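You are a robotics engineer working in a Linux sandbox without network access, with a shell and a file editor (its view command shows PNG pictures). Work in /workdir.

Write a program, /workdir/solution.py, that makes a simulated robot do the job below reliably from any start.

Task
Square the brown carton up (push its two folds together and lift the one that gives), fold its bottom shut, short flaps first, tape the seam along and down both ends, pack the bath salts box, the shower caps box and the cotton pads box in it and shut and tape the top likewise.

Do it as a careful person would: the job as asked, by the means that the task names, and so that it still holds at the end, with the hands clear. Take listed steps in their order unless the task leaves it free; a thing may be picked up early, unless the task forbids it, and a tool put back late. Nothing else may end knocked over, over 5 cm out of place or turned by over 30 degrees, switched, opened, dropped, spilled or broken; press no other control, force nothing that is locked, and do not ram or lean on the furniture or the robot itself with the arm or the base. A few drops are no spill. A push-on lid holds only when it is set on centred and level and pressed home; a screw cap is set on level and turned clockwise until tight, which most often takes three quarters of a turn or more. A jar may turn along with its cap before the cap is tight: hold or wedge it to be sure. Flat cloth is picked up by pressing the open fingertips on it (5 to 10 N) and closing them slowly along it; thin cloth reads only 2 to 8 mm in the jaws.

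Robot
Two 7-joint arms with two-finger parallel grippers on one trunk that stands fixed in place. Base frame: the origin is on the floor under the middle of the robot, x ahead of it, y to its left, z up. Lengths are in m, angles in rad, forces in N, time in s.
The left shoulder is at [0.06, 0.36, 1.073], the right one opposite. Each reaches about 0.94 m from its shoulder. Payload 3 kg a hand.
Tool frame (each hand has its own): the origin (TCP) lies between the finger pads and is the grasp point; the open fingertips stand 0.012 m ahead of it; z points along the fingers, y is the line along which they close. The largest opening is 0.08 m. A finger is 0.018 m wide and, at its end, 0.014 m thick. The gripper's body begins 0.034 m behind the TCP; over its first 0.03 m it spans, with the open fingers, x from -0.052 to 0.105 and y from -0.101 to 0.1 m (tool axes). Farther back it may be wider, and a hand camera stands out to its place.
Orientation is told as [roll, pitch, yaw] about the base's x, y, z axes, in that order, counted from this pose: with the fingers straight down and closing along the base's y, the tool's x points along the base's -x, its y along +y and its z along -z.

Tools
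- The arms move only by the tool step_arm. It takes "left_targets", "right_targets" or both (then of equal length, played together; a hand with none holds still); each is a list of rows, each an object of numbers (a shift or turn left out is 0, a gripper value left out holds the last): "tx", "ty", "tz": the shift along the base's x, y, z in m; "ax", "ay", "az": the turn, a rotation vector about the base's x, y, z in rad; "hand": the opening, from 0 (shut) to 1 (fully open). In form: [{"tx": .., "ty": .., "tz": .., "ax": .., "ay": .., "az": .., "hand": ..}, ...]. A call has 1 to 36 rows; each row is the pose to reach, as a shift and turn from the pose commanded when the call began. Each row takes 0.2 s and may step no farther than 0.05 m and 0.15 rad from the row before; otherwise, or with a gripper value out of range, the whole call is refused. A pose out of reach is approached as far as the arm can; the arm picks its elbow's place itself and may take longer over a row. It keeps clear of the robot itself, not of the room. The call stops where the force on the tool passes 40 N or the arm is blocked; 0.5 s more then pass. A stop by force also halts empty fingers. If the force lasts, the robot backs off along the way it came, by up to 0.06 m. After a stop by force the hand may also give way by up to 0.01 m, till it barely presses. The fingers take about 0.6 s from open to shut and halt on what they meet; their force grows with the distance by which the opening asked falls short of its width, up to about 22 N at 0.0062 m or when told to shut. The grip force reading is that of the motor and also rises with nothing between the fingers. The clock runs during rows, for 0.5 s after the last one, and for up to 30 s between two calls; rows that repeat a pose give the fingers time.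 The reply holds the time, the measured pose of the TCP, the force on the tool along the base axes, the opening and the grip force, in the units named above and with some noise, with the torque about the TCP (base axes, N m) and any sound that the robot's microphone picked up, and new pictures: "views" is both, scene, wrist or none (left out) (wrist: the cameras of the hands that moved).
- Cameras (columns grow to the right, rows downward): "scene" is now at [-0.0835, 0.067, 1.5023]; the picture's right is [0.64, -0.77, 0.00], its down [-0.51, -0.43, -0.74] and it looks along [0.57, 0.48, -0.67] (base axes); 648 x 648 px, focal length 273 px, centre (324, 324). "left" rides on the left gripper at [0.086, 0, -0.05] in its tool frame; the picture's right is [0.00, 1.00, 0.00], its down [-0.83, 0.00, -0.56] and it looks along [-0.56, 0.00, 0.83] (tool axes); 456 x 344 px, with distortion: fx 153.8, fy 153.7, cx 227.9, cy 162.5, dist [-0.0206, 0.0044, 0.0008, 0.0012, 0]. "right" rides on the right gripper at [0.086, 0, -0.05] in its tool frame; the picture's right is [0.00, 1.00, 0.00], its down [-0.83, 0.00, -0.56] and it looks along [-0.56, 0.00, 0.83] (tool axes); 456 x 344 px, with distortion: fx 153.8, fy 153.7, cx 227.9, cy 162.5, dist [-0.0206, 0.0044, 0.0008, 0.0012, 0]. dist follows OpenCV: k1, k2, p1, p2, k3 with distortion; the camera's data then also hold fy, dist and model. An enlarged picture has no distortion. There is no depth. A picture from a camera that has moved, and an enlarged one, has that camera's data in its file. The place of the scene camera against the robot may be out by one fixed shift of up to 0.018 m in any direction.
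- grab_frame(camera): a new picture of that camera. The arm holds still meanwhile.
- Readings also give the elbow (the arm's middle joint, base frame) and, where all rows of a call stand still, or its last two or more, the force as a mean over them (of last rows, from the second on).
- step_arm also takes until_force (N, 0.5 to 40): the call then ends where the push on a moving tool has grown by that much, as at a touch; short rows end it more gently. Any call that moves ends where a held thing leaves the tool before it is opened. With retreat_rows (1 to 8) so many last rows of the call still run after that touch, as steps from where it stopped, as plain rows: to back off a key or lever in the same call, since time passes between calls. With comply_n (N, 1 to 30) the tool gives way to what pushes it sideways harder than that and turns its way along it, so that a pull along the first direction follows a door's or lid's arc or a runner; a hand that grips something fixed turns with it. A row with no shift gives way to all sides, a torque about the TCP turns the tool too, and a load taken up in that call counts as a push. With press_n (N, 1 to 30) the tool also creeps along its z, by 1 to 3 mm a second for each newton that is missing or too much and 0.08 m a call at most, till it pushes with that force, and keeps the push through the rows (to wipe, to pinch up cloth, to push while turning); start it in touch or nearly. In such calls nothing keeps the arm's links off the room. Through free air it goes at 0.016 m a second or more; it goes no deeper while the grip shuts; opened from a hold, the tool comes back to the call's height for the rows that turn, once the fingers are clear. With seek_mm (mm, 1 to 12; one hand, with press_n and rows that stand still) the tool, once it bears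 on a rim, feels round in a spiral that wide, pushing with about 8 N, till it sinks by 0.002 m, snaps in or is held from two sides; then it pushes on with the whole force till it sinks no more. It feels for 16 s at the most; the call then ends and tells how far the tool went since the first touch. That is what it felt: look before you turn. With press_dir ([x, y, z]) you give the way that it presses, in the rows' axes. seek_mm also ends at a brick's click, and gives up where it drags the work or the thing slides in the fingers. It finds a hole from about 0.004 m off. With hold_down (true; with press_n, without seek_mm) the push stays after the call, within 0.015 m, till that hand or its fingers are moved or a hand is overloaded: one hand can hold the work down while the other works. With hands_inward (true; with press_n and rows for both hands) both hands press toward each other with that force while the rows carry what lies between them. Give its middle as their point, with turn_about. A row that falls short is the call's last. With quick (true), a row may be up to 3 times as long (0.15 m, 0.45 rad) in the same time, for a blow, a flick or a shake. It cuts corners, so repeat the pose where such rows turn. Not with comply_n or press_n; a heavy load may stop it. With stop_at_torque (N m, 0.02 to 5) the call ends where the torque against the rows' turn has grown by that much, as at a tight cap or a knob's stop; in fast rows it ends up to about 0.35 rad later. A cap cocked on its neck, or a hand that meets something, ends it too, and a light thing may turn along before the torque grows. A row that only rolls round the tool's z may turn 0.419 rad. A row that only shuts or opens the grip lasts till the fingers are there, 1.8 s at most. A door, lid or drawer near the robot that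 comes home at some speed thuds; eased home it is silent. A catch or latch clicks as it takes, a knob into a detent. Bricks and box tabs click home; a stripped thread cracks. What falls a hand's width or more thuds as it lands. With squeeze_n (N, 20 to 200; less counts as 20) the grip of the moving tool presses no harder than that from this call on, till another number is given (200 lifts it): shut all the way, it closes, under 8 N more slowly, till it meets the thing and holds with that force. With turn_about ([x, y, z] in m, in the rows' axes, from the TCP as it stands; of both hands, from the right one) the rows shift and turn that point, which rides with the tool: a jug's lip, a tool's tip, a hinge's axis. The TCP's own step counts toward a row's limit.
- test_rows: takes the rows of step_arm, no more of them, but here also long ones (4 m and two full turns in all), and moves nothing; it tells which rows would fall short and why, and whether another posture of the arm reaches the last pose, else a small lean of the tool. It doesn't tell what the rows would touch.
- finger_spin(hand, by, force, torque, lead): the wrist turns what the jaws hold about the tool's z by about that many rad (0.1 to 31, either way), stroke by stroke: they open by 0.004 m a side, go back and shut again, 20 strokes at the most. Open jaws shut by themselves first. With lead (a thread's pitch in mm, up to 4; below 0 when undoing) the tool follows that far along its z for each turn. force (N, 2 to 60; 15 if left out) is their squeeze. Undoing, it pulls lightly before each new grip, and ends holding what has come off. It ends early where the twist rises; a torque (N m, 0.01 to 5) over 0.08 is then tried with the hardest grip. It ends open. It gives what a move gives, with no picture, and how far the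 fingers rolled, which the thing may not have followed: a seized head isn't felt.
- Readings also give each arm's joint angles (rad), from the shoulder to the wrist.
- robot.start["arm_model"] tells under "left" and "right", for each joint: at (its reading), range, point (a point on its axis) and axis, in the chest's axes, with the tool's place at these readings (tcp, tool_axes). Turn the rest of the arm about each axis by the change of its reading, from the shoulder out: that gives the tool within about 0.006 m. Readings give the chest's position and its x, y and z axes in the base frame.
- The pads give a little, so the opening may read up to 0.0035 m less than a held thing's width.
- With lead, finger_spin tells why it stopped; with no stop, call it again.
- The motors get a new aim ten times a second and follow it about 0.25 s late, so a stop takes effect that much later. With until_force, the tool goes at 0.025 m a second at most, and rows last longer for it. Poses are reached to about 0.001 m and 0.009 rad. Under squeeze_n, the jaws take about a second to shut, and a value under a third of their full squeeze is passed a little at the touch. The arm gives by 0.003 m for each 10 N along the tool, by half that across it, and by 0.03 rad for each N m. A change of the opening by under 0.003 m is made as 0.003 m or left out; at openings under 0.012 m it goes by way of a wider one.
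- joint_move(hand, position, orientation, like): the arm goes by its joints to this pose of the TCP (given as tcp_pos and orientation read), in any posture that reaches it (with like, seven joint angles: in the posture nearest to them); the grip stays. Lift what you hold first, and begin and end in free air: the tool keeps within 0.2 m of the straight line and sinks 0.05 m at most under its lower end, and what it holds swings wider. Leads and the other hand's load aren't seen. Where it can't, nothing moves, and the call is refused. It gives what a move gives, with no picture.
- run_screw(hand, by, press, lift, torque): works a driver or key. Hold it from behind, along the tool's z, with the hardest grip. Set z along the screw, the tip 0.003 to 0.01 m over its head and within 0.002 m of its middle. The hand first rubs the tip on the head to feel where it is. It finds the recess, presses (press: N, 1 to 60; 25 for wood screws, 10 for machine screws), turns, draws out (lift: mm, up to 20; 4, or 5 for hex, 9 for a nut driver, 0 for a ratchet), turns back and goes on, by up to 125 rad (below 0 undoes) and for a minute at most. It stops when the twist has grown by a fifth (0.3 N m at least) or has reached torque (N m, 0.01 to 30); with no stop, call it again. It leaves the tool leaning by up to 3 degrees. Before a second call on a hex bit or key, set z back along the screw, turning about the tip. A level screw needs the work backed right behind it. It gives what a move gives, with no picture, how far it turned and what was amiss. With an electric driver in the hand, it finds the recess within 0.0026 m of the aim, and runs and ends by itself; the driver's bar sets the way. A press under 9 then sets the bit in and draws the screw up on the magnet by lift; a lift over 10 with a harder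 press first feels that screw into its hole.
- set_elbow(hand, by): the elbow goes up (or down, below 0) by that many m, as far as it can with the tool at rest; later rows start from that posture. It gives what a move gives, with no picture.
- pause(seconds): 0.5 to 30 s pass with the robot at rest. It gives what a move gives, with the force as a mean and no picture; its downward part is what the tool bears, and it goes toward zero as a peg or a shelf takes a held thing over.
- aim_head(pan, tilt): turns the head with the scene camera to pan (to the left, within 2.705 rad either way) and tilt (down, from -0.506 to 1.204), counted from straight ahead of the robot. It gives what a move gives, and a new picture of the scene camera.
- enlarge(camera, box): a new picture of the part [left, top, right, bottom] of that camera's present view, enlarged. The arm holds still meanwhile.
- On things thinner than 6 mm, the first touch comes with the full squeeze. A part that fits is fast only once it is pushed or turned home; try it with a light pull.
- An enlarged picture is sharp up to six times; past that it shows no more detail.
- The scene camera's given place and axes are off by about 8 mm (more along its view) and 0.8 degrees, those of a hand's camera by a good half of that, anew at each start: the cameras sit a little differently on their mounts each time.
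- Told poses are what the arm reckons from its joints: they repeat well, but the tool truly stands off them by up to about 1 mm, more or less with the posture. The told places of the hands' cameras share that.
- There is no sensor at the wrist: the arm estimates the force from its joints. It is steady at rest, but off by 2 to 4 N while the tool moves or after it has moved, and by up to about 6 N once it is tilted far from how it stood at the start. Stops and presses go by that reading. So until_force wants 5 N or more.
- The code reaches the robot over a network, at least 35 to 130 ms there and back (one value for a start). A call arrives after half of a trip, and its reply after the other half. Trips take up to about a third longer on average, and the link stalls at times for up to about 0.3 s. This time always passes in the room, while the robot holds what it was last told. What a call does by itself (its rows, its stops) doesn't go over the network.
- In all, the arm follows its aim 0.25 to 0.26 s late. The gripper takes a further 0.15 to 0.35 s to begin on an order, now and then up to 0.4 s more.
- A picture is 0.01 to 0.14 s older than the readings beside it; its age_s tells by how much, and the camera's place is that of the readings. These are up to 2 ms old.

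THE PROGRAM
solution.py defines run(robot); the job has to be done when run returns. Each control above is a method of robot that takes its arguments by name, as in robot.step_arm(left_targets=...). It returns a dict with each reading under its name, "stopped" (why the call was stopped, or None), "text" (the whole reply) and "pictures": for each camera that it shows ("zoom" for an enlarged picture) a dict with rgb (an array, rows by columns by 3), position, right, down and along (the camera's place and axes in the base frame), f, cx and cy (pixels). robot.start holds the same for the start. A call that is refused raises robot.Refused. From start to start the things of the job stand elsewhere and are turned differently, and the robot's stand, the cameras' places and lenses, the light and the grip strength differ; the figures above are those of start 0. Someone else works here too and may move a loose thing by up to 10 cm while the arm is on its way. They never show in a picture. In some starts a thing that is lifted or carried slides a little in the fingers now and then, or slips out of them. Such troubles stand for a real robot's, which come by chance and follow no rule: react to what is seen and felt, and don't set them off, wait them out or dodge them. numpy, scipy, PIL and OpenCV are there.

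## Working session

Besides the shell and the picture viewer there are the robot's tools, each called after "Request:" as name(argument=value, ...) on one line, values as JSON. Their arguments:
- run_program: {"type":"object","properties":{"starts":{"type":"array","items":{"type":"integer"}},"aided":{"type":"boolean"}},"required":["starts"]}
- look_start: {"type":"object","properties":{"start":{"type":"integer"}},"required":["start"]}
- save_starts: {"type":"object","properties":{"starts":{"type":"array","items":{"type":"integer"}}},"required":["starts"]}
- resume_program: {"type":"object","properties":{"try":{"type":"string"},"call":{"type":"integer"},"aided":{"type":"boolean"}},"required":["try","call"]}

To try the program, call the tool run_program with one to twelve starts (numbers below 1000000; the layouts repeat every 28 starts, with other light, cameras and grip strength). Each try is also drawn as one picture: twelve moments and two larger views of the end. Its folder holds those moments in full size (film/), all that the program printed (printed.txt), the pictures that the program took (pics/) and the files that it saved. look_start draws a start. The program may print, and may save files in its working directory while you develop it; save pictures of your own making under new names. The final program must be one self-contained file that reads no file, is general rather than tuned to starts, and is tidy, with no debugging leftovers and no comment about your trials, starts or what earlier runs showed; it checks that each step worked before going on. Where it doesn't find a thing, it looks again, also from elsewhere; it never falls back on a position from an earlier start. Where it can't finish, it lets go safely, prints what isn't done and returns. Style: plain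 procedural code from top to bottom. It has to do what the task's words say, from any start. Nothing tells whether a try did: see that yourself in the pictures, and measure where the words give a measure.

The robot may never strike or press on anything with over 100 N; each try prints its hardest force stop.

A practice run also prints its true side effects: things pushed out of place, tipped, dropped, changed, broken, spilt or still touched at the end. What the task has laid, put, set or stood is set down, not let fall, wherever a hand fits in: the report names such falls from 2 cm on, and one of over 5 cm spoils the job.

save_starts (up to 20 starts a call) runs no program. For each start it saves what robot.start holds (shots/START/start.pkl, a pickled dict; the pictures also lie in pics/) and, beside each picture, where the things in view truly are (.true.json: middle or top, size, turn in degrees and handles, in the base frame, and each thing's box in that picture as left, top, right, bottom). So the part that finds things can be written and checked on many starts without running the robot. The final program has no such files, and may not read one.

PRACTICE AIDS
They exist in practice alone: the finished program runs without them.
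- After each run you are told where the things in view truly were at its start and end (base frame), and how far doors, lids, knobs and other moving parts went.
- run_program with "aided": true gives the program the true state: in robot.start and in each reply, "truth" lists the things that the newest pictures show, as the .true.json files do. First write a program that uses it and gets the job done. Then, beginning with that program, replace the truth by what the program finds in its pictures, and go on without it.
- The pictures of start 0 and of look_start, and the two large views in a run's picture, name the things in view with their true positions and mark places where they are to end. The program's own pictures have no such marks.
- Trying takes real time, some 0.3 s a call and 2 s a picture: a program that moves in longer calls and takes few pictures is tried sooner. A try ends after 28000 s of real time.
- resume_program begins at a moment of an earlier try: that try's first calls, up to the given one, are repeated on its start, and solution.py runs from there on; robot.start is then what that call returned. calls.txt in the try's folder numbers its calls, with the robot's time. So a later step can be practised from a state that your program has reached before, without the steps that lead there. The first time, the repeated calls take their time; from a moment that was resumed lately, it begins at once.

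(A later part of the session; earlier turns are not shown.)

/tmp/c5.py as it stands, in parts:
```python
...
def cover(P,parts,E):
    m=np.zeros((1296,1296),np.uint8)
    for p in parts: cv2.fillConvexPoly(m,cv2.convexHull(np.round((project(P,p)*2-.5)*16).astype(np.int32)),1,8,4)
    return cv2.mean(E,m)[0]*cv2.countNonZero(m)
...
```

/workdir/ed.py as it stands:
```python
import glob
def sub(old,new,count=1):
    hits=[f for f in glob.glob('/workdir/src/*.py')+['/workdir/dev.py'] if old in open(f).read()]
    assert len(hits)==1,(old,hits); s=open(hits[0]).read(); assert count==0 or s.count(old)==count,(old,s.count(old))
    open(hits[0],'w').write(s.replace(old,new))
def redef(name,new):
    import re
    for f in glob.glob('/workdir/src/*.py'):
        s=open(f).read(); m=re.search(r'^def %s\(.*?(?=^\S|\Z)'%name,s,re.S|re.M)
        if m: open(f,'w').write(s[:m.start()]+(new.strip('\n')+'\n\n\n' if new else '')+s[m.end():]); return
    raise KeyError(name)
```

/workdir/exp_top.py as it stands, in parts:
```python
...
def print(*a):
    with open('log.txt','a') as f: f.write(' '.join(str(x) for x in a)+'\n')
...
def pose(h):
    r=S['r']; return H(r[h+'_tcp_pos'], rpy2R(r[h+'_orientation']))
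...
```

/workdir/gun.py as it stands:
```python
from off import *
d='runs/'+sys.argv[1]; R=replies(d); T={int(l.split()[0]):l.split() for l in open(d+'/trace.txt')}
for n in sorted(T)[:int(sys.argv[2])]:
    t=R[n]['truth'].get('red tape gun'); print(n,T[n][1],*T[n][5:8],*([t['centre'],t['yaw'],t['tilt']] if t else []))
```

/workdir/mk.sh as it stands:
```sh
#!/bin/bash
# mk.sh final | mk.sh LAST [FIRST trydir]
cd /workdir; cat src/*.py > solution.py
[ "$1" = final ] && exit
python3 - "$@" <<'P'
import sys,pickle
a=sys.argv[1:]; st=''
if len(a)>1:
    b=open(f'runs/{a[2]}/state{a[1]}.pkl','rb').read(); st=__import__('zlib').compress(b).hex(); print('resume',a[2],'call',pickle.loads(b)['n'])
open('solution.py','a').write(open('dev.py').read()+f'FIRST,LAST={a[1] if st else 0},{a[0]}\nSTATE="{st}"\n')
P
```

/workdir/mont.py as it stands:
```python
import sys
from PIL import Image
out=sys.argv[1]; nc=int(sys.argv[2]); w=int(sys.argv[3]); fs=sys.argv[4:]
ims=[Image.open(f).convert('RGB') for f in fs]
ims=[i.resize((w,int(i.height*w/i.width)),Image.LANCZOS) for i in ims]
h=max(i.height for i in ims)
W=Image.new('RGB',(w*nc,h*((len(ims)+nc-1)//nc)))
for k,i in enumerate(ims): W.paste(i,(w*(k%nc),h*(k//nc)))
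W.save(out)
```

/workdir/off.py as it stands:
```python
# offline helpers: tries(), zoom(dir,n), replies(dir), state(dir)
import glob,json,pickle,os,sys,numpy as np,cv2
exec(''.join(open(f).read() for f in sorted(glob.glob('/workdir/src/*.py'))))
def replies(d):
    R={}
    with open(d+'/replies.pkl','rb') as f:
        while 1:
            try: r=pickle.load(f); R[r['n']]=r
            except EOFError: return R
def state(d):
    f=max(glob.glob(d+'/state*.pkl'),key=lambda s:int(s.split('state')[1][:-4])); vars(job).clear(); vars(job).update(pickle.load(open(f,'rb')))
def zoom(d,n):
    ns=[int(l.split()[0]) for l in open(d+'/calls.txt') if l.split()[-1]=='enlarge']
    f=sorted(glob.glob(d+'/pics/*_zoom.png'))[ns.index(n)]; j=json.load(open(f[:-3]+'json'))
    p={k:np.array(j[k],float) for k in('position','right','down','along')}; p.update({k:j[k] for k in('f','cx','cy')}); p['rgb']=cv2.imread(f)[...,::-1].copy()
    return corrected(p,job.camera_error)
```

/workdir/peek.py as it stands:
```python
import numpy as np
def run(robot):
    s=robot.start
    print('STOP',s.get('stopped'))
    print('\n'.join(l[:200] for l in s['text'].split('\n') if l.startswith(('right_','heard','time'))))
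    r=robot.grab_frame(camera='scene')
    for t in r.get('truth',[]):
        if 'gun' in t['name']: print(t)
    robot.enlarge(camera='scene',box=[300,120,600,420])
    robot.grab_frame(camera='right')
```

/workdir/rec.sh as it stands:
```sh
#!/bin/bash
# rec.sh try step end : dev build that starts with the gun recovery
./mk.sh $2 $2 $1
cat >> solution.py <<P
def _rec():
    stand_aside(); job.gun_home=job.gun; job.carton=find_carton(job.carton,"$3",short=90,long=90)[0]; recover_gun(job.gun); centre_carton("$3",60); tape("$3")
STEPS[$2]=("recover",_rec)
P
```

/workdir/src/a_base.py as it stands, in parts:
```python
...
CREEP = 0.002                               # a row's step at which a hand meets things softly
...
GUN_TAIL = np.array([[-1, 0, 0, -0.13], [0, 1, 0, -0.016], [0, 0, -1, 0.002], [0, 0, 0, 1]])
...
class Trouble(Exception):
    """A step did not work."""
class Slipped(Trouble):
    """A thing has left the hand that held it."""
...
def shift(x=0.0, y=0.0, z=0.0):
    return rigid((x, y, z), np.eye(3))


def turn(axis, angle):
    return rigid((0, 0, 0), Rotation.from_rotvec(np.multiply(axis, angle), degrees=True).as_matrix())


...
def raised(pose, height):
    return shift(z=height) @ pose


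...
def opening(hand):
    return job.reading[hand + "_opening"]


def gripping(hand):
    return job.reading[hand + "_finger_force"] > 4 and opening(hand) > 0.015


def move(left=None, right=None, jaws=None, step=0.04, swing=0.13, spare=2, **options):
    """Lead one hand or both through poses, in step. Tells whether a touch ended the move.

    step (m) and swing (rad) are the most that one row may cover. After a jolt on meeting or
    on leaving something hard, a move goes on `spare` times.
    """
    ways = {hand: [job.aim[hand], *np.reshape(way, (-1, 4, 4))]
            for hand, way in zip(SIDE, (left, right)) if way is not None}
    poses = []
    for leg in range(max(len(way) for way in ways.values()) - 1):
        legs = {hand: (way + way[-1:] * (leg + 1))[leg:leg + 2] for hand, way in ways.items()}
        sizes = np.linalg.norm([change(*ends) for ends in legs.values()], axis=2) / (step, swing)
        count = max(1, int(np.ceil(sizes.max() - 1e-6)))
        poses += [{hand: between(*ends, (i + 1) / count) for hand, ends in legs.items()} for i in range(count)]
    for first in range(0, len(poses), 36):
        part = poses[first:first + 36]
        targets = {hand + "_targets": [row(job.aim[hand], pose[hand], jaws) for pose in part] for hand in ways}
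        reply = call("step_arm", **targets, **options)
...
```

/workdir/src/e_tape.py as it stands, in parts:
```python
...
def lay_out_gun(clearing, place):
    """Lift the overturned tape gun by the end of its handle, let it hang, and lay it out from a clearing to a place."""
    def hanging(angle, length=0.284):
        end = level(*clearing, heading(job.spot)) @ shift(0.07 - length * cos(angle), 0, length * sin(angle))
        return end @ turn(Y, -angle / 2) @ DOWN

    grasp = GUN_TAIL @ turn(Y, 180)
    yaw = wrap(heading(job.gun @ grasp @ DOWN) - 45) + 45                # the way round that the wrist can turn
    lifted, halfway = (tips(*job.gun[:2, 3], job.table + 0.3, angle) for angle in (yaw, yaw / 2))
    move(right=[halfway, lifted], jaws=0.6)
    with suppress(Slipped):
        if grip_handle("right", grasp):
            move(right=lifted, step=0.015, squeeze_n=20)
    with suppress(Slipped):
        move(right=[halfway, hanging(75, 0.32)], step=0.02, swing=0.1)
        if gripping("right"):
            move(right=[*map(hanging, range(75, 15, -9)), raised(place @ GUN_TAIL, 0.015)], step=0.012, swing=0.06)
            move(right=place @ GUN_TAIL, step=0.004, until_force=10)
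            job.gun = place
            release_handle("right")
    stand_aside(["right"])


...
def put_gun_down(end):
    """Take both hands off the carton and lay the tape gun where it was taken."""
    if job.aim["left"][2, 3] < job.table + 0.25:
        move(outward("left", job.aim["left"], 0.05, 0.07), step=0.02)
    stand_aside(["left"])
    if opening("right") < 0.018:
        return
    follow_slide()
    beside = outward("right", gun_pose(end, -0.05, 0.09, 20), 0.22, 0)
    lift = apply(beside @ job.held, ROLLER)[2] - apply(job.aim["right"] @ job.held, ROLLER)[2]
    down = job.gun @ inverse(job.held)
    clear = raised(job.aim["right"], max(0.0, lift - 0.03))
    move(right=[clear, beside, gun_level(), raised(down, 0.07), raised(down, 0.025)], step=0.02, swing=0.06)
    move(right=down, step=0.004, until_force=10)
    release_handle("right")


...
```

```bash
cd /workdir; python3 - <<'P'
from ed import *
sub('''    step (m) and swing (rad) are the most that one row may cover. After a jolt on meeting or
    on leaving something hard, a move goes on `spare` times.
    """
''','''    step (m) and swing (rad) are the most that one row may cover. After a jolt on meeting or on leaving
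    something hard, or when a load has slid but is still held, a move goes on `spare` times.
    """
''')
sub('''    poses = []
    for leg in range''','''    loaded = [hand for hand in ways if jaws is None and gripping(hand)]
    poses = []
    for leg in range''')
sub('''            jolt = re.search(r"row (\\d+).*passed its limit", why)
            if "as much as was asked" in why or (jolt and "until_force" in options):
                return True
            meeting = step <= 0.012
            if jolt and spare and (meeting or jolt[1] == "1"):
                rest = {hand: [pose[hand] for pose in poses[first + int(jolt[1]) - 1:]] for hand in ways}
                return move(**rest, jaws=jaws, step=CREEP if meeting else step, swing=swing, spare=spare - 1, **options)
            raise (Slipped if "left the tool" in why else Trouble)(why)
''','''            if not all(map(gripping, loaded)):
                raise Slipped(why)
            stop, meeting = re.search(r"row (\\d+).*(passed its limit|left the tool)", why), step <= 0.012
            if "as much as was asked" in why or ("passed its limit" in why and "until_force" in options):
                return True
            if not (stop and spare and (meeting or stop[1] == "1" or stop[2] == "left the tool")):
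                raise Trouble(why)
            rest = {hand: [pose[hand] for pose in poses[first + int(stop[1]) - 1:]] for hand in ways}
            return move(**rest, jaws=jaws, step=CREEP if meeting else step, swing=swing, spare=spare - 1, **options)
''')
sub('''    if opening("right") < 0.018:
        return
''','''    if not gripping("right"):
        return
''')
sub('def hanging(angle, length=0.284)','def hanging(angle, length=0.292)')
sub('    grasp = GUN_TAIL @ turn(Y, 180)\n','    tail = GUN_TAIL @ shift(0.01, 0, 0.002)                              # so that the handle\'s end clears the palm\n    grasp = tail @ turn(Y, 180)\n')
sub('hanging(75, 0.32)','hanging(75, 0.33)')
sub('raised(place @ GUN_TAIL, 0.015)','raised(place @ tail, 0.015)')
sub('move(right=place @ GUN_TAIL, step','move(right=place @ tail, step')
P
grep -n "Slipped" src/*.py; ./rec.sh 088_start80 9 bottom; cat src/d_carton.py
```

```text
src/a_base.py:74:class Slipped(Trouble):
src/a_base.py:212:                raise Slipped(why)
src/c_front.py:209:    with suppress(Slipped):
src/e_tape.py:96:    with suppress(Slipped):
src/e_tape.py:99:    with suppress(Slipped):
src/e_tape.py:265:        with suppress(Slipped):
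src/f_pack.py:86:        with suppress(Slipped):
resume 088_start80 call 139
# ---------------------------------------------------------------- setting the carton up

def at_fixed_fold(angle, push):
    """The left hand on the table against the fold that stays down; it leans away as the wall rises."""
    lean = np.interp(angle, (30, 84), (0, 35))
    height = 0.0025 + 2 * FINGER * sin(lean)
    wall = max(0.0, height - CARD - CARD * cos(angle)) * cos(angle) / sin(angle) - CARD * sin(angle)
    return job.carton @ tips(wall + push - LONG / 2, 0, height, 0, lean) @ shift(FINGER)


def at_rising_fold(angle, push, press=0.0):
    """The open right hand with one fingertip's edge in the fold that gives and the other on the top panel."""
    fold = shift(LONG / 2 + SHORT * cos(angle) - push, 0, CARD + SHORT * sin(angle) - press)
    return job.carton @ fold @ turn(Y, np.interp(angle, (20, 60), (9, 3))) @ tips(-JAWS / 2, 0, 0, 90)


def open_blank(flat):
    """Push the two folds together, lift the one that gives and fold it well past square."""
    def hands(angle, push, press=0.0):
        return at_fixed_fold(angle, push), at_rising_fold(angle, push, press)

    def squeeze():
        return (force("right") - force("left")) @ job.carton[:3, 0] / 2

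    move_both([[raised(pose, height) for pose in hands(flat, -0.012)] for height in (0.15, 0.06)], jaws=1)
    set_jaws("left", 0.4)
    if move_both([hands(flat, -0.012)], step=0.005, until_force=8):
        return False
    take_bearings(SIDE)
    move_both([hands(flat, -0.012), hands(flat, 0.014)], step=0.004)
    if squeeze() < 12:
        return False
    lifting = [hands(angle, push) for angle, push
               in ((flat, 0.014), (7, 0.013), (12, 0.011), (20, 0.007), (30, 0.004), (40, 0.003))]
    move_both(lifting, step=0.006)
    if squeeze() > 14:                      # it has risen as one stiff board
        move_both([*lifting[::-1], hands(flat, -0.012)], step=0.008)
        return False
    move_both([hands(angle, 0.003, press) for angle, press in ((50, 0.001), (60, 0.002), (72, 0.003), (84, 0.011))],
              step=0.008)
    # From here on the right hand presses the carton on the table, and the left makes way for the wall.
    move(at_fixed_fold(84, -0.015), at_rising_fold(96, 0.001, 0.011), step=0.008)
    move([raised(at_fixed_fold(84, -out), up) for out, up in ((0.025, 0.05), (0.07, 0.1), (0.2, 0.2))])
    past_square = [at_rising_fold(angle, 0, press) for angle, press in np.linspace((103, 0.008), (131, 0.002), 5)]
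    back = [at_rising_fold(angle, 0, -lift) for angle, lift in ((115, 0.002), (100, 0.006), (80, 0.03))]
    move(right=past_square, step=0.008)
    call("pause", seconds=10)
    move(right=back, step=0.015)
    return True


def square_up():
    """Open the carton so far that it springs back to square."""
    for flat in (2.1, 1.7, 2.6, 2.1):
        opened = open_blank(flat)
        stand_aside()
        if not opened:
            centre_blank()
            continue
        job.carton, (job.opened,) = find_tube(job.carton, 85)
        if abs(job.opened - 90) < 12:
            return
    raise Trouble("the carton does not stay square")


def clamp(middle, half, roll, droop=0):
    """Both hands pointing at each other, their fingertips `half` to either side of a pose."""
    return [middle @ shift(y=side * half) @ turn(Y, roll) @ tips(0, 0, 0, 90 * side, droop - 90) for side in (1, -1)]


def stand_up():
    """Take the carton between both hands and tip it onto its open top flaps."""
    above_middle, half = 0.042, LONG / 2 - 0.003
    height = SHORT / 2 + CARD + above_middle
    start = job.carton @ level(height * cos(job.opened), 0, height, 90)
    end = job.spot @ shift(above_middle, 0, BLANK[1] / 2)
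    move_both([clamp(raised(start, 0.12), 0.2, -90), clamp(raised(start, 0.06), 0.135, -90)], jaws=0.35)
    move_both([clamp(start, 0.125, -90)], step=0.02)
    move_both([clamp(start, half, -90)], step=0.006)
    way = []
    for angle in range(0, 91, 15):
        middle = between(start, end, angle / 90)
        middle[2, 3] = job.table + 0.015 + height * cos(angle) + BLANK[1] / 2 * sin(angle)
        way.append(clamp(middle, half, angle - 90))
    move_both(way, step=0.02, swing=0.1)
    move_both([clamp(end, half, 0)], step=0.005, until_force=8)
    move_both([clamp(end, 0.125, 0), clamp(raised(end, 0.04), 0.2, 0)], step=0.02)
    stand_aside()
    job.carton = find_carton(crosswise(), "bottom")[0]


# ---------------------------------------------------------------- folding flaps

def turning_hand():
    return nearer_hand(job.spot[:3, 3])


def crosswise():
    """The carton's pose with one end toward each hand."""
    return job.spot @ turn(Z, -90 * SIDE[turning_hand()])


def lengthwise():
    """The carton's pose with its seam running away, turned so that the taping arm reaches both ends."""
    def awkward(yaw):
        far, near = stretch("right", apply(job.spot @ turn(Z, yaw), [(0.16, -0.21, 0), (-0.29, -0.21, 0)]))
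        return max(0, far - 0.765) + max(0, 0.29 - near), abs(yaw)

    return job.spot @ turn(Z, min(range(-25, 26), key=awkward))


def swivel(end, goal):
    """Take an upright long flap and slide the carton round by it."""
    hand = turning_hand()
    grasp = tips(0, -SIDE[hand] * (SHORT + CARD) / 2, RIM[end] + 0.043)
    move_one(hand, [raised(job.carton @ grasp, height) for height in (0.1, 0.04)], jaws=0.6)
    if move_one(hand, job.carton @ grasp, step=0.005, until_force=8):
        raise Trouble("the long flap does not stand upright")
    set_jaws(hand, 0, squeeze_n=200)
    if opening(hand) < CARD / 2:
        raise Trouble("the long flap is not between the fingers")
    move_one(hand, [between(job.carton, goal, part) @ grasp for part in np.linspace(0, 1, 7)], swing=0.1)
    set_jaws(hand, 0.5)
    move_one(hand, raised(goal @ grasp, 0.08))
    stand_aside([hand])


def fold_short_flaps(end):
    """Fold both short flaps in at once, past flat, and hold them until their creases have set."""
    if abs(wrap(heading(job.carton) - heading(crosswise()))) > 20:
        swivel(end, crosswise())
        job.carton = find_carton(crosswise(), end)[0]
    side = SIDE[turning_hand()]
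    hinges = job.carton @ level(0, 0, RIM[end] - CARD, 90 * side)

    def hands(out, left, right):
        return hinges @ tips(0, out, left), hinges @ tips(0, -out, right)

    move_both([hands(0.22, 0.1, 0.1), hands(0.18, 0.05, 0.05)], jaws=1)
    way = [hands(out, z, z) for out, z in ((0.15, 0.05), (0.125, 0.045), (0.122, 0.02), (0.122, 0.002))]
    if end == "bottom":
        way += [hands(0.122, -0.036, -0.036), hands(0.128, -0.04, -0.04)]
    else:
        way += [hands(0.122, *(-0.016, -0.006)[::side])]    # the boxes leave less room
    move_both(way, step=0.01)
    call("pause", seconds=10)
    move_both([way[-2], hands(0.122, 0.1, 0.1)], step=0.02)
    stand_aside()
    job.carton, short, _ = find_carton(job.carton, end, short=70)
    return min(short) > 30


def at_long_flap(end, hand, angle, lean, radius=None):
    """A hand with its fingertips on the outside of its long flap, which leans inward by an angle."""
    side = SIDE[hand]
    radius = radius or np.interp(angle, (30, 80), (0.045, 0.034))
    gap = CARD / 2 + FINGER * abs(cos(angle + lean))
    out = (SHORT + CARD) / 2 - radius * sin(angle) + gap * cos(angle)
    return job.carton @ tips(0, side * out, RIM[end] + radius * cos(angle) + gap * sin(angle), -90 * side, lean)


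def outward(hand, pose, out, up):
    return shift(*job.carton[:3, 1] * SIDE[hand] * out) @ raised(pose, up)


def reach_long_flaps(end, hands, angle, lean):
    ready = {hand: at_long_flap(end, hand, angle, lean) for hand in hands}
    move(**{hand: [outward(hand, pose, 0.05, 0.07), pose] for hand, pose in ready.items()}, jaws=1)


def push_long_flaps(end, hands, leans):
    """Push long flaps down flat. Tells whether they went there without jamming on the short ones."""
    def ways(angles):
        return {hand: [at_long_flap(end, hand, angle, np.interp(angle, (0, 55), leans)) for angle in angles]
                for hand in hands}

    if move(**ways(range(8, 53, 11)), step=0.005, until_force=25):
        return False
    move(**ways(range(63, 97, 11)), step=0.006)
    return True


def fold_long_flaps(end):
    """Fold the long flaps over the short ones. At the top these spring up, so a hand holds them down."""
    swivel(end, lengthwise())
    job.carton = find_carton(lengthwise(), end, short=70)[0]
    if end == "bottom":
        reach_long_flaps(end, SIDE, -20, 15)
        flat = push_long_flaps(end, SIDE, (15, 30))
    else:
        over, on = (job.carton @ tips(x, 0.035, RIM[end] + z, -90) for x, z in ((0.006, 0.051), (-0.002, -0.012)))
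        reach_long_flaps(end, ["right"], -25, 20)
        move([raised(over, 0.07), over], jaws=1)
        move(on, step=0.01)
        flat = push_long_flaps(end, ["right"], (20, 45))
        move(raised(on, 0.11))
        reach_long_flaps(end, ["left"], -25, 20)
        flat = flat and push_long_flaps(end, ["left"], (20, 45))
    if flat:
        call("pause", seconds=6)
    move(**{hand: outward(hand, job.aim[hand], 0.06, 0.1) for hand in SIDE}, step=0.02)
    stand_aside()
    job.carton, _, long = find_carton(job.carton, end, short=80, long=50 if flat else 10)
    return flat and min(long) > 25


def shut(end):
    """Fold the upper end shut, short flaps first."""
    for _ in range(3):
        if fold_short_flaps(end) and fold_long_flaps(end):
            return
    raise Trouble("the flaps do not stay folded")
```

Request:
resume_program(try="087_start80", call=178, aided=true)

```text
start 80: the program ran to its end; ended at 539 s after 92 calls; force stops 0; side effects: none; picture: runs/093_start80/film.png
truly, at the start (base frame, m): brown carton middle [0.614, -0.174, 0.742], turned -54.0 degrees; bath salts box middle [0.587, 0.235, 0.765], turned 30.0 degrees; brown carton inside top [0.58, -0.199, 0.814], turned -54.0 degrees; shower caps box middle [0.744, 0.204, 0.756], turned -137.0 degrees; cotton pads box middle [0.637, 0.118, 0.767], turned -79.0 degrees; brown carton front bottom flap middle [0.546, -0.223, 0.742], turned to 0.0 degrees (shut 90.0, open 0.0); brown carton left bottom flap middle [0.529, -0.192, 0.748], turned to 0.0 degrees (shut 90.0, open 0.0); brown carton back bottom flap middle [0.628, -0.337, 0.751], turned to 0.0 degrees (shut 90.0, open 0.0); brown carton left wall middle [0.594, -0.146, 0.748], turned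 to 2.0 degrees (shut 90.0, open 0.0); brown carton back wall middle [0.696, -0.288, 0.751], turned to 178.0 degrees (shut 90.0, open 0.0); brown carton left top flap middle [0.659, -0.099, 0.748], turned to 0.0 degrees (shut 90.0, open 0.0); brown carton front top flap middle [0.682, -0.125, 0.742], turned to 0.0 degrees (shut 90.0, open 0.0); brown carton back top flap middle [0.764, -0.239, 0.751], turned to 0.0 degrees (shut 90.0, open 0.0); red tape gun middle [0.709, -0.539, 0.769], turned 7.0 degrees
truly, at the end (base frame, m): brown carton middle [0.634, -0.07, 0.859], turned 1.0 degrees; bath salts box middle [0.49, 0.4, 0.765], turned 0.0 degrees; brown carton inside top [0.632, 0.002, 0.901], turned 1.0 degrees; shower caps box middle [0.599, 0.39, 0.756], turned -180.0 degrees; cotton pads box middle [0.535, 0.3, 0.767], turned 0.0 degrees; brown carton back wall middle [0.638, 0.074, 0.859], turned to 92.8 degrees (shut 90.0, open 0.0); brown carton back bottom flap middle [0.638, 0.038, 0.907], turned to 90.5 degrees (shut 90.0, open 0.0); brown carton front bottom flap middle [0.633, -0.034, 0.907], turned to 90.4 degrees (shut 90.0, open 0.0); red tape gun middle [0.715, -0.537, 0.769], turned 6.0 degrees; brown carton left bottom flap middle [0.564, -0.001, 0.901], turned to 93.3 degrees (shut 90.0, open 0.0); brown carton left wall middle [0.529, 0.0, 0.859], turned to 87.2 degrees (shut 90.0, open 0.0)
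truly, parts that move: brown carton front bottom flap turns from 90 (shut) to 0 (open) degrees: 0 at the start, -0.2 to 90.5 on the way, 90.4 at the end; brown carton left bottom flap turns from 90 (shut) to 0 (open) degrees: 0 at the start, 0 to 154.7 on the way, 93.3 at the end; brown carton back bottom flap turns from 90 (shut) to 0 (open) degrees: 0 at the start, 0 to 90.5 on the way, 90.5 at the end; brown carton left wall turns from 90 (shut) to 0 (open) degrees: 2 at the start, 2 to 133 on the way, 87.2 at the end; brown carton back wall turns from 90 (shut) to 0 (open) degrees: 178 at the start, 47 to 178 on the way, 92.8 at the end; brown carton left top flap turns from 90 (shut) to 0 (open) degrees: 0 at the start, 0 to 0.4 on the way, 0.4 at the end; brown carton front top flap turns from 90 (shut) to 0 (open) degrees: 0 at the start, 0 to 2.6 on the way, 2.6 at the end; brown carton back top flap turns from 90 (shut) to 0 (open) degrees: 0 at the start, 0 to 1.9 on the way, 1.7 at the end
```

```bash
cd /workdir; grep -v "rip" runs/093_start80/log.txt | cut -c1-130| head -16; python3 gun.py 093_start80 24 | tail -14
```

```text
== 9 recover @139 t347
142 CARTON (636,0) -0 q0.91 [ 2. 89. 88. 96. 87.] err(2,-1) -0.1 w93 b:93,-,90,90 t:0,-,0,1
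149 spot left tape g (527,-169) full 0.26 
151 spot right tape g (520,-223) full 0.25 
155 tape g (597,-263) -28 q0.95 err(3,4) -0.1 z12.6 tilt176
163 tape g (620,-359) -27 q0.97 err(2,2) 0.8 z12.6 tilt176
179 tape g (713,-538) 7 q0.99 err(0,1) -0.2 z-0.4
180 CARTON (636,0) -0 q0.90 [ 2. 89. 61. 74. 86.] err(1,-1) -0.2 w93 b:93,-,90,90 t:0,-,0,1
181 tape g (713,-538) 7 q0.98 err(0,1) -0.0 z-0.4
183 tape g (713,-538) 7 q0.98 err(0,1) -0.1 z-0.4
193 HELD (-2,0,2,0,1,0) q 0.75
   [215] heard: snap
228 CARTON (637,1) 1 q0.91 [ 2. 88. 89. 97. 90.] err(1,-1) -0.4 w93 b:93,-,90,90 t:0,-,2,1
229 tape g (714,-537) 6 q0.99 err(-1,0) 0.4 z-0.4
230 CARTON (637,2) 1 q0.91 [ 2. 90. 90. 91. 89.] err(1,0) -0.4 w93 b:93,-,90,90 t:0,-,2,1
tape True held (-2,0,2,0,1,0)
165 grip_handle:1067 R(496,-277,809) f(-2,-1,1) o47.9/0 [0.618, -0.361, 0.767] -28.0 176
166 grip_handle:1068 R(496,-277,759) f(-1,-2,2) o47.9/0 [0.618, -0.361, 0.767] -28.0 176
167 grip_handle:1069 R(496,-277,759) f(-1,-2,2) o31.8/0 [0.618, -0.361, 0.767] -28.0 176
168 grip_handle:1070 R(505,-282,760) f(-1,-2,0) o31.8/0 [0.618, -0.361, 0.767] -28.0 176
169 grip_handle:1071 R(505,-282,759) f(-2,-3,1) o22.4/4 [0.618, -0.362, 0.767] -28.0 176
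170 grip_handle:1072 R(505,-282,759) f(-3,-1,1) o22.0/20 [0.618, -0.361, 0.768] -28.0 176
171 lay_out_gun:1149 R(620,-359,1052) f(-2,-2,-5) o22.0/20 [0.642, -0.39, 0.912] -27.0 105
172 lay_out_gun:1151 R(634,-400,1058) f(0,2,-4) o22.0/20 [0.684, -0.382, 0.922] 1.0 72
173 lay_out_gun:1153 R(499,-472,818) f(-3,-1,-1) o22.0/20 [0.641, -0.447, 0.79] 3.0 8
174 lay_out_gun:1153 R(571,-572,784) f(-3,0,0) o22.0/20 [0.713, -0.537, 0.773] 7.0 2
175 lay_out_gun:1154 R(572,-573,771) f(-4,-1,6) o22.0/20 [0.714, -0.538, 0.771] 7.0 3
176 release_handle:1082 R(572,-573,772) f(-1,-1,1) o47.9/0 [0.713, -0.539, 0.769] 7.0 0
177 release_handle:1083 R(565,-572,869) f(0,-1,0) o47.9/0 [0.713, -0.539, 0.769] 7.0 0
178 withdraw:255 R(500,-380,1092) f(-2,-2,-1) o47.9/0 [0.713, -0.539, 0.769] 7.0 0
```

```bash
cd /workdir; cat off.py; python3 - <<'P'
from off import *
import glob
for d in ('runs/071_start47','runs/084_start67'):
    R=replies(d); n=max(R); print(d,n,R[n]['truth'].get('red tape gun')); print(sorted(glob.glob(d+'/fit_*.jpg'))[:14])
P
cut -c1-150 runs/084_start67/log.txt | head -12
```

```text
# offline helpers: tries(), zoom(dir,n), replies(dir), state(dir)
import glob,json,pickle,os,sys,numpy as np,cv2
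exec(''.join(open(f).read() for f in sorted(glob.glob('/workdir/src/*.py'))))
def replies(d):
    R={}
    with open(d+'/replies.pkl','rb') as f:
        while 1:
            try: r=pickle.load(f); R[r['n']]=r
            except EOFError: return R
def state(d):
    f=max(glob.glob(d+'/state*.pkl'),key=lambda s:int(s.split('state')[1][:-4])); vars(job).clear(); vars(job).update(pickle.load(open(f,'rb')))
def zoom(d,n):
    ns=[int(l.split()[0]) for l in open(d+'/calls.txt') if l.split()[-1]=='enlarge']
    f=sorted(glob.glob(d+'/pics/*_zoom.png'))[ns.index(n)]; j=json.load(open(f[:-3]+'json'))
    p={k:np.array(j[k],float) for k in('position','right','down','along')}; p.update({k:j[k] for k in('f','cx','cy')}); p['rgb']=cv2.imread(f)[...,::-1].copy()
    return corrected(p,job.camera_error)
runs/071_start47 201 {'name': 'red tape gun', 'centre': [0.811, 0.056, 0.781], 'size': [0.307, 0.125, 0.058], 'yaw': -129.0, 'tilt': 90, 'foot_top_z': [0.667, 0.894], 'handles': [[0.869, 0.129, 0.763]]}
['runs/071_start47/fit_161.jpg', 'runs/071_start47/fit_163.jpg', 'runs/071_start47/fit_174.jpg', 'runs/071_start47/fit_178.jpg', 'runs/071_start47/fit_181.jpg', 'runs/071_start47/fit_182.jpg', 'runs/071_start47/fit_184.jpg', 'runs/071_start47/fit_187.jpg', 'runs/071_start47/fit_189.jpg', 'runs/071_start47/fit_191.jpg', 'runs/071_start47/fit_192.jpg', 'runs/071_start47/fit_194.jpg', 'runs/071_start47/fit_197.jpg', 'runs/071_start47/fit_199.jpg']
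runs/084_start67 180 {'name': 'red tape gun', 'centre': [0.806, -0.279, 0.797], 'size': [0.307, 0.125, 0.058], 'yaw': -137.0, 'tilt': 90, 'foot_top_z': [0.683, 0.91], 'handles': [[0.874, -0.215, 0.779]]}
['runs/084_start67/fit_157.jpg', 'runs/084_start67/fit_158.jpg', 'runs/084_start67/fit_160.jpg', 'runs/084_start67/fit_164.jpg', 'runs/084_start67/fit_166.jpg', 'runs/084_start67/fit_168.jpg', 'runs/084_start67/fit_169.jpg', 'runs/084_start67/fit_171.jpg', 'runs/084_start67/fit_175.jpg', 'runs/084_start67/fit_177.jpg', 'runs/084_start67/fit_179.jpg']
== 9 recover @155 t374
157 CARTON (624,-87) -1 q0.97 [-1. 87. 86. 94. 99.] err(0,0) -0.1 w90 b:93,92,90,90 t:-,0,-,1
165 spot left tape g (869,-157) full 0.20 
167 spot right tape g (872,-212) full 0.06 
176 spot left tape g (869,-157) full 0.20 
178 spot right tape g (873,-211) full 0.06 
FAIL @179 Trouble('the tape gun is not to be seen') [('_rec', 1565), ('recover_gun', 1154), ('find_gun', 454)] w90 b:93,92,90,90 t:-,0,-,1 [-2.841, 0.
```

```bash
cd /workdir; python3 mont.py /tmp/m.png 3 500 runs/084_start67/fit_160.jpg runs/071_start47/fit_199.jpg runs/076_start67/fit_203.jpg && echo ok
```

```text
ok
```

View /tmp/m.png

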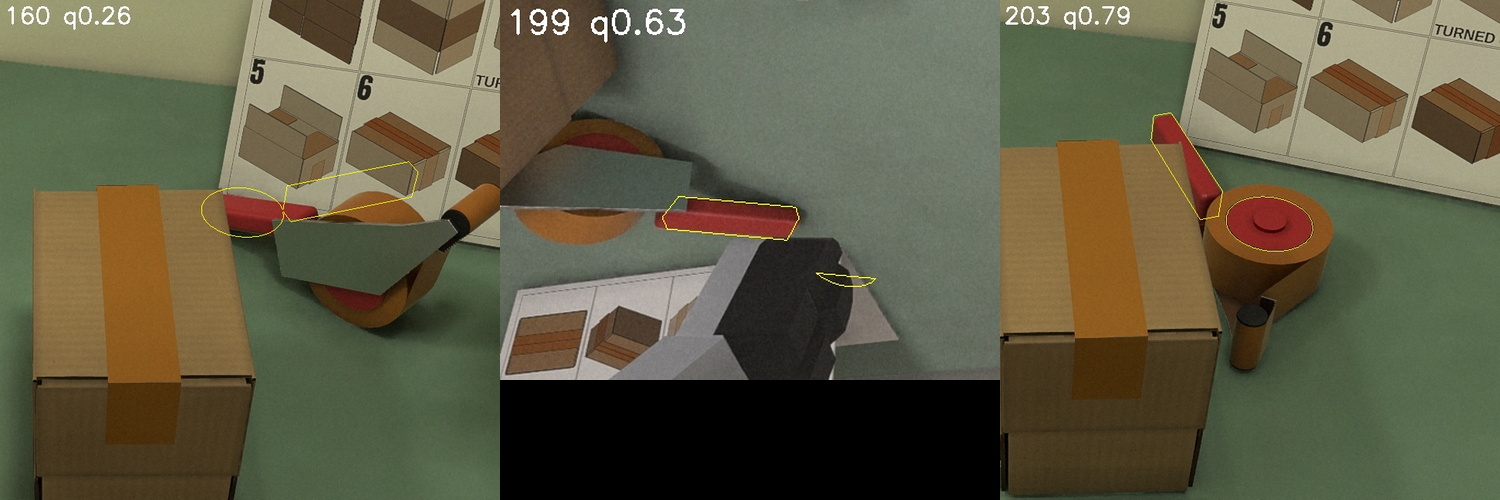

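```bash
cd /workdir
./mk.sh 14
```

```text
(no output)
```

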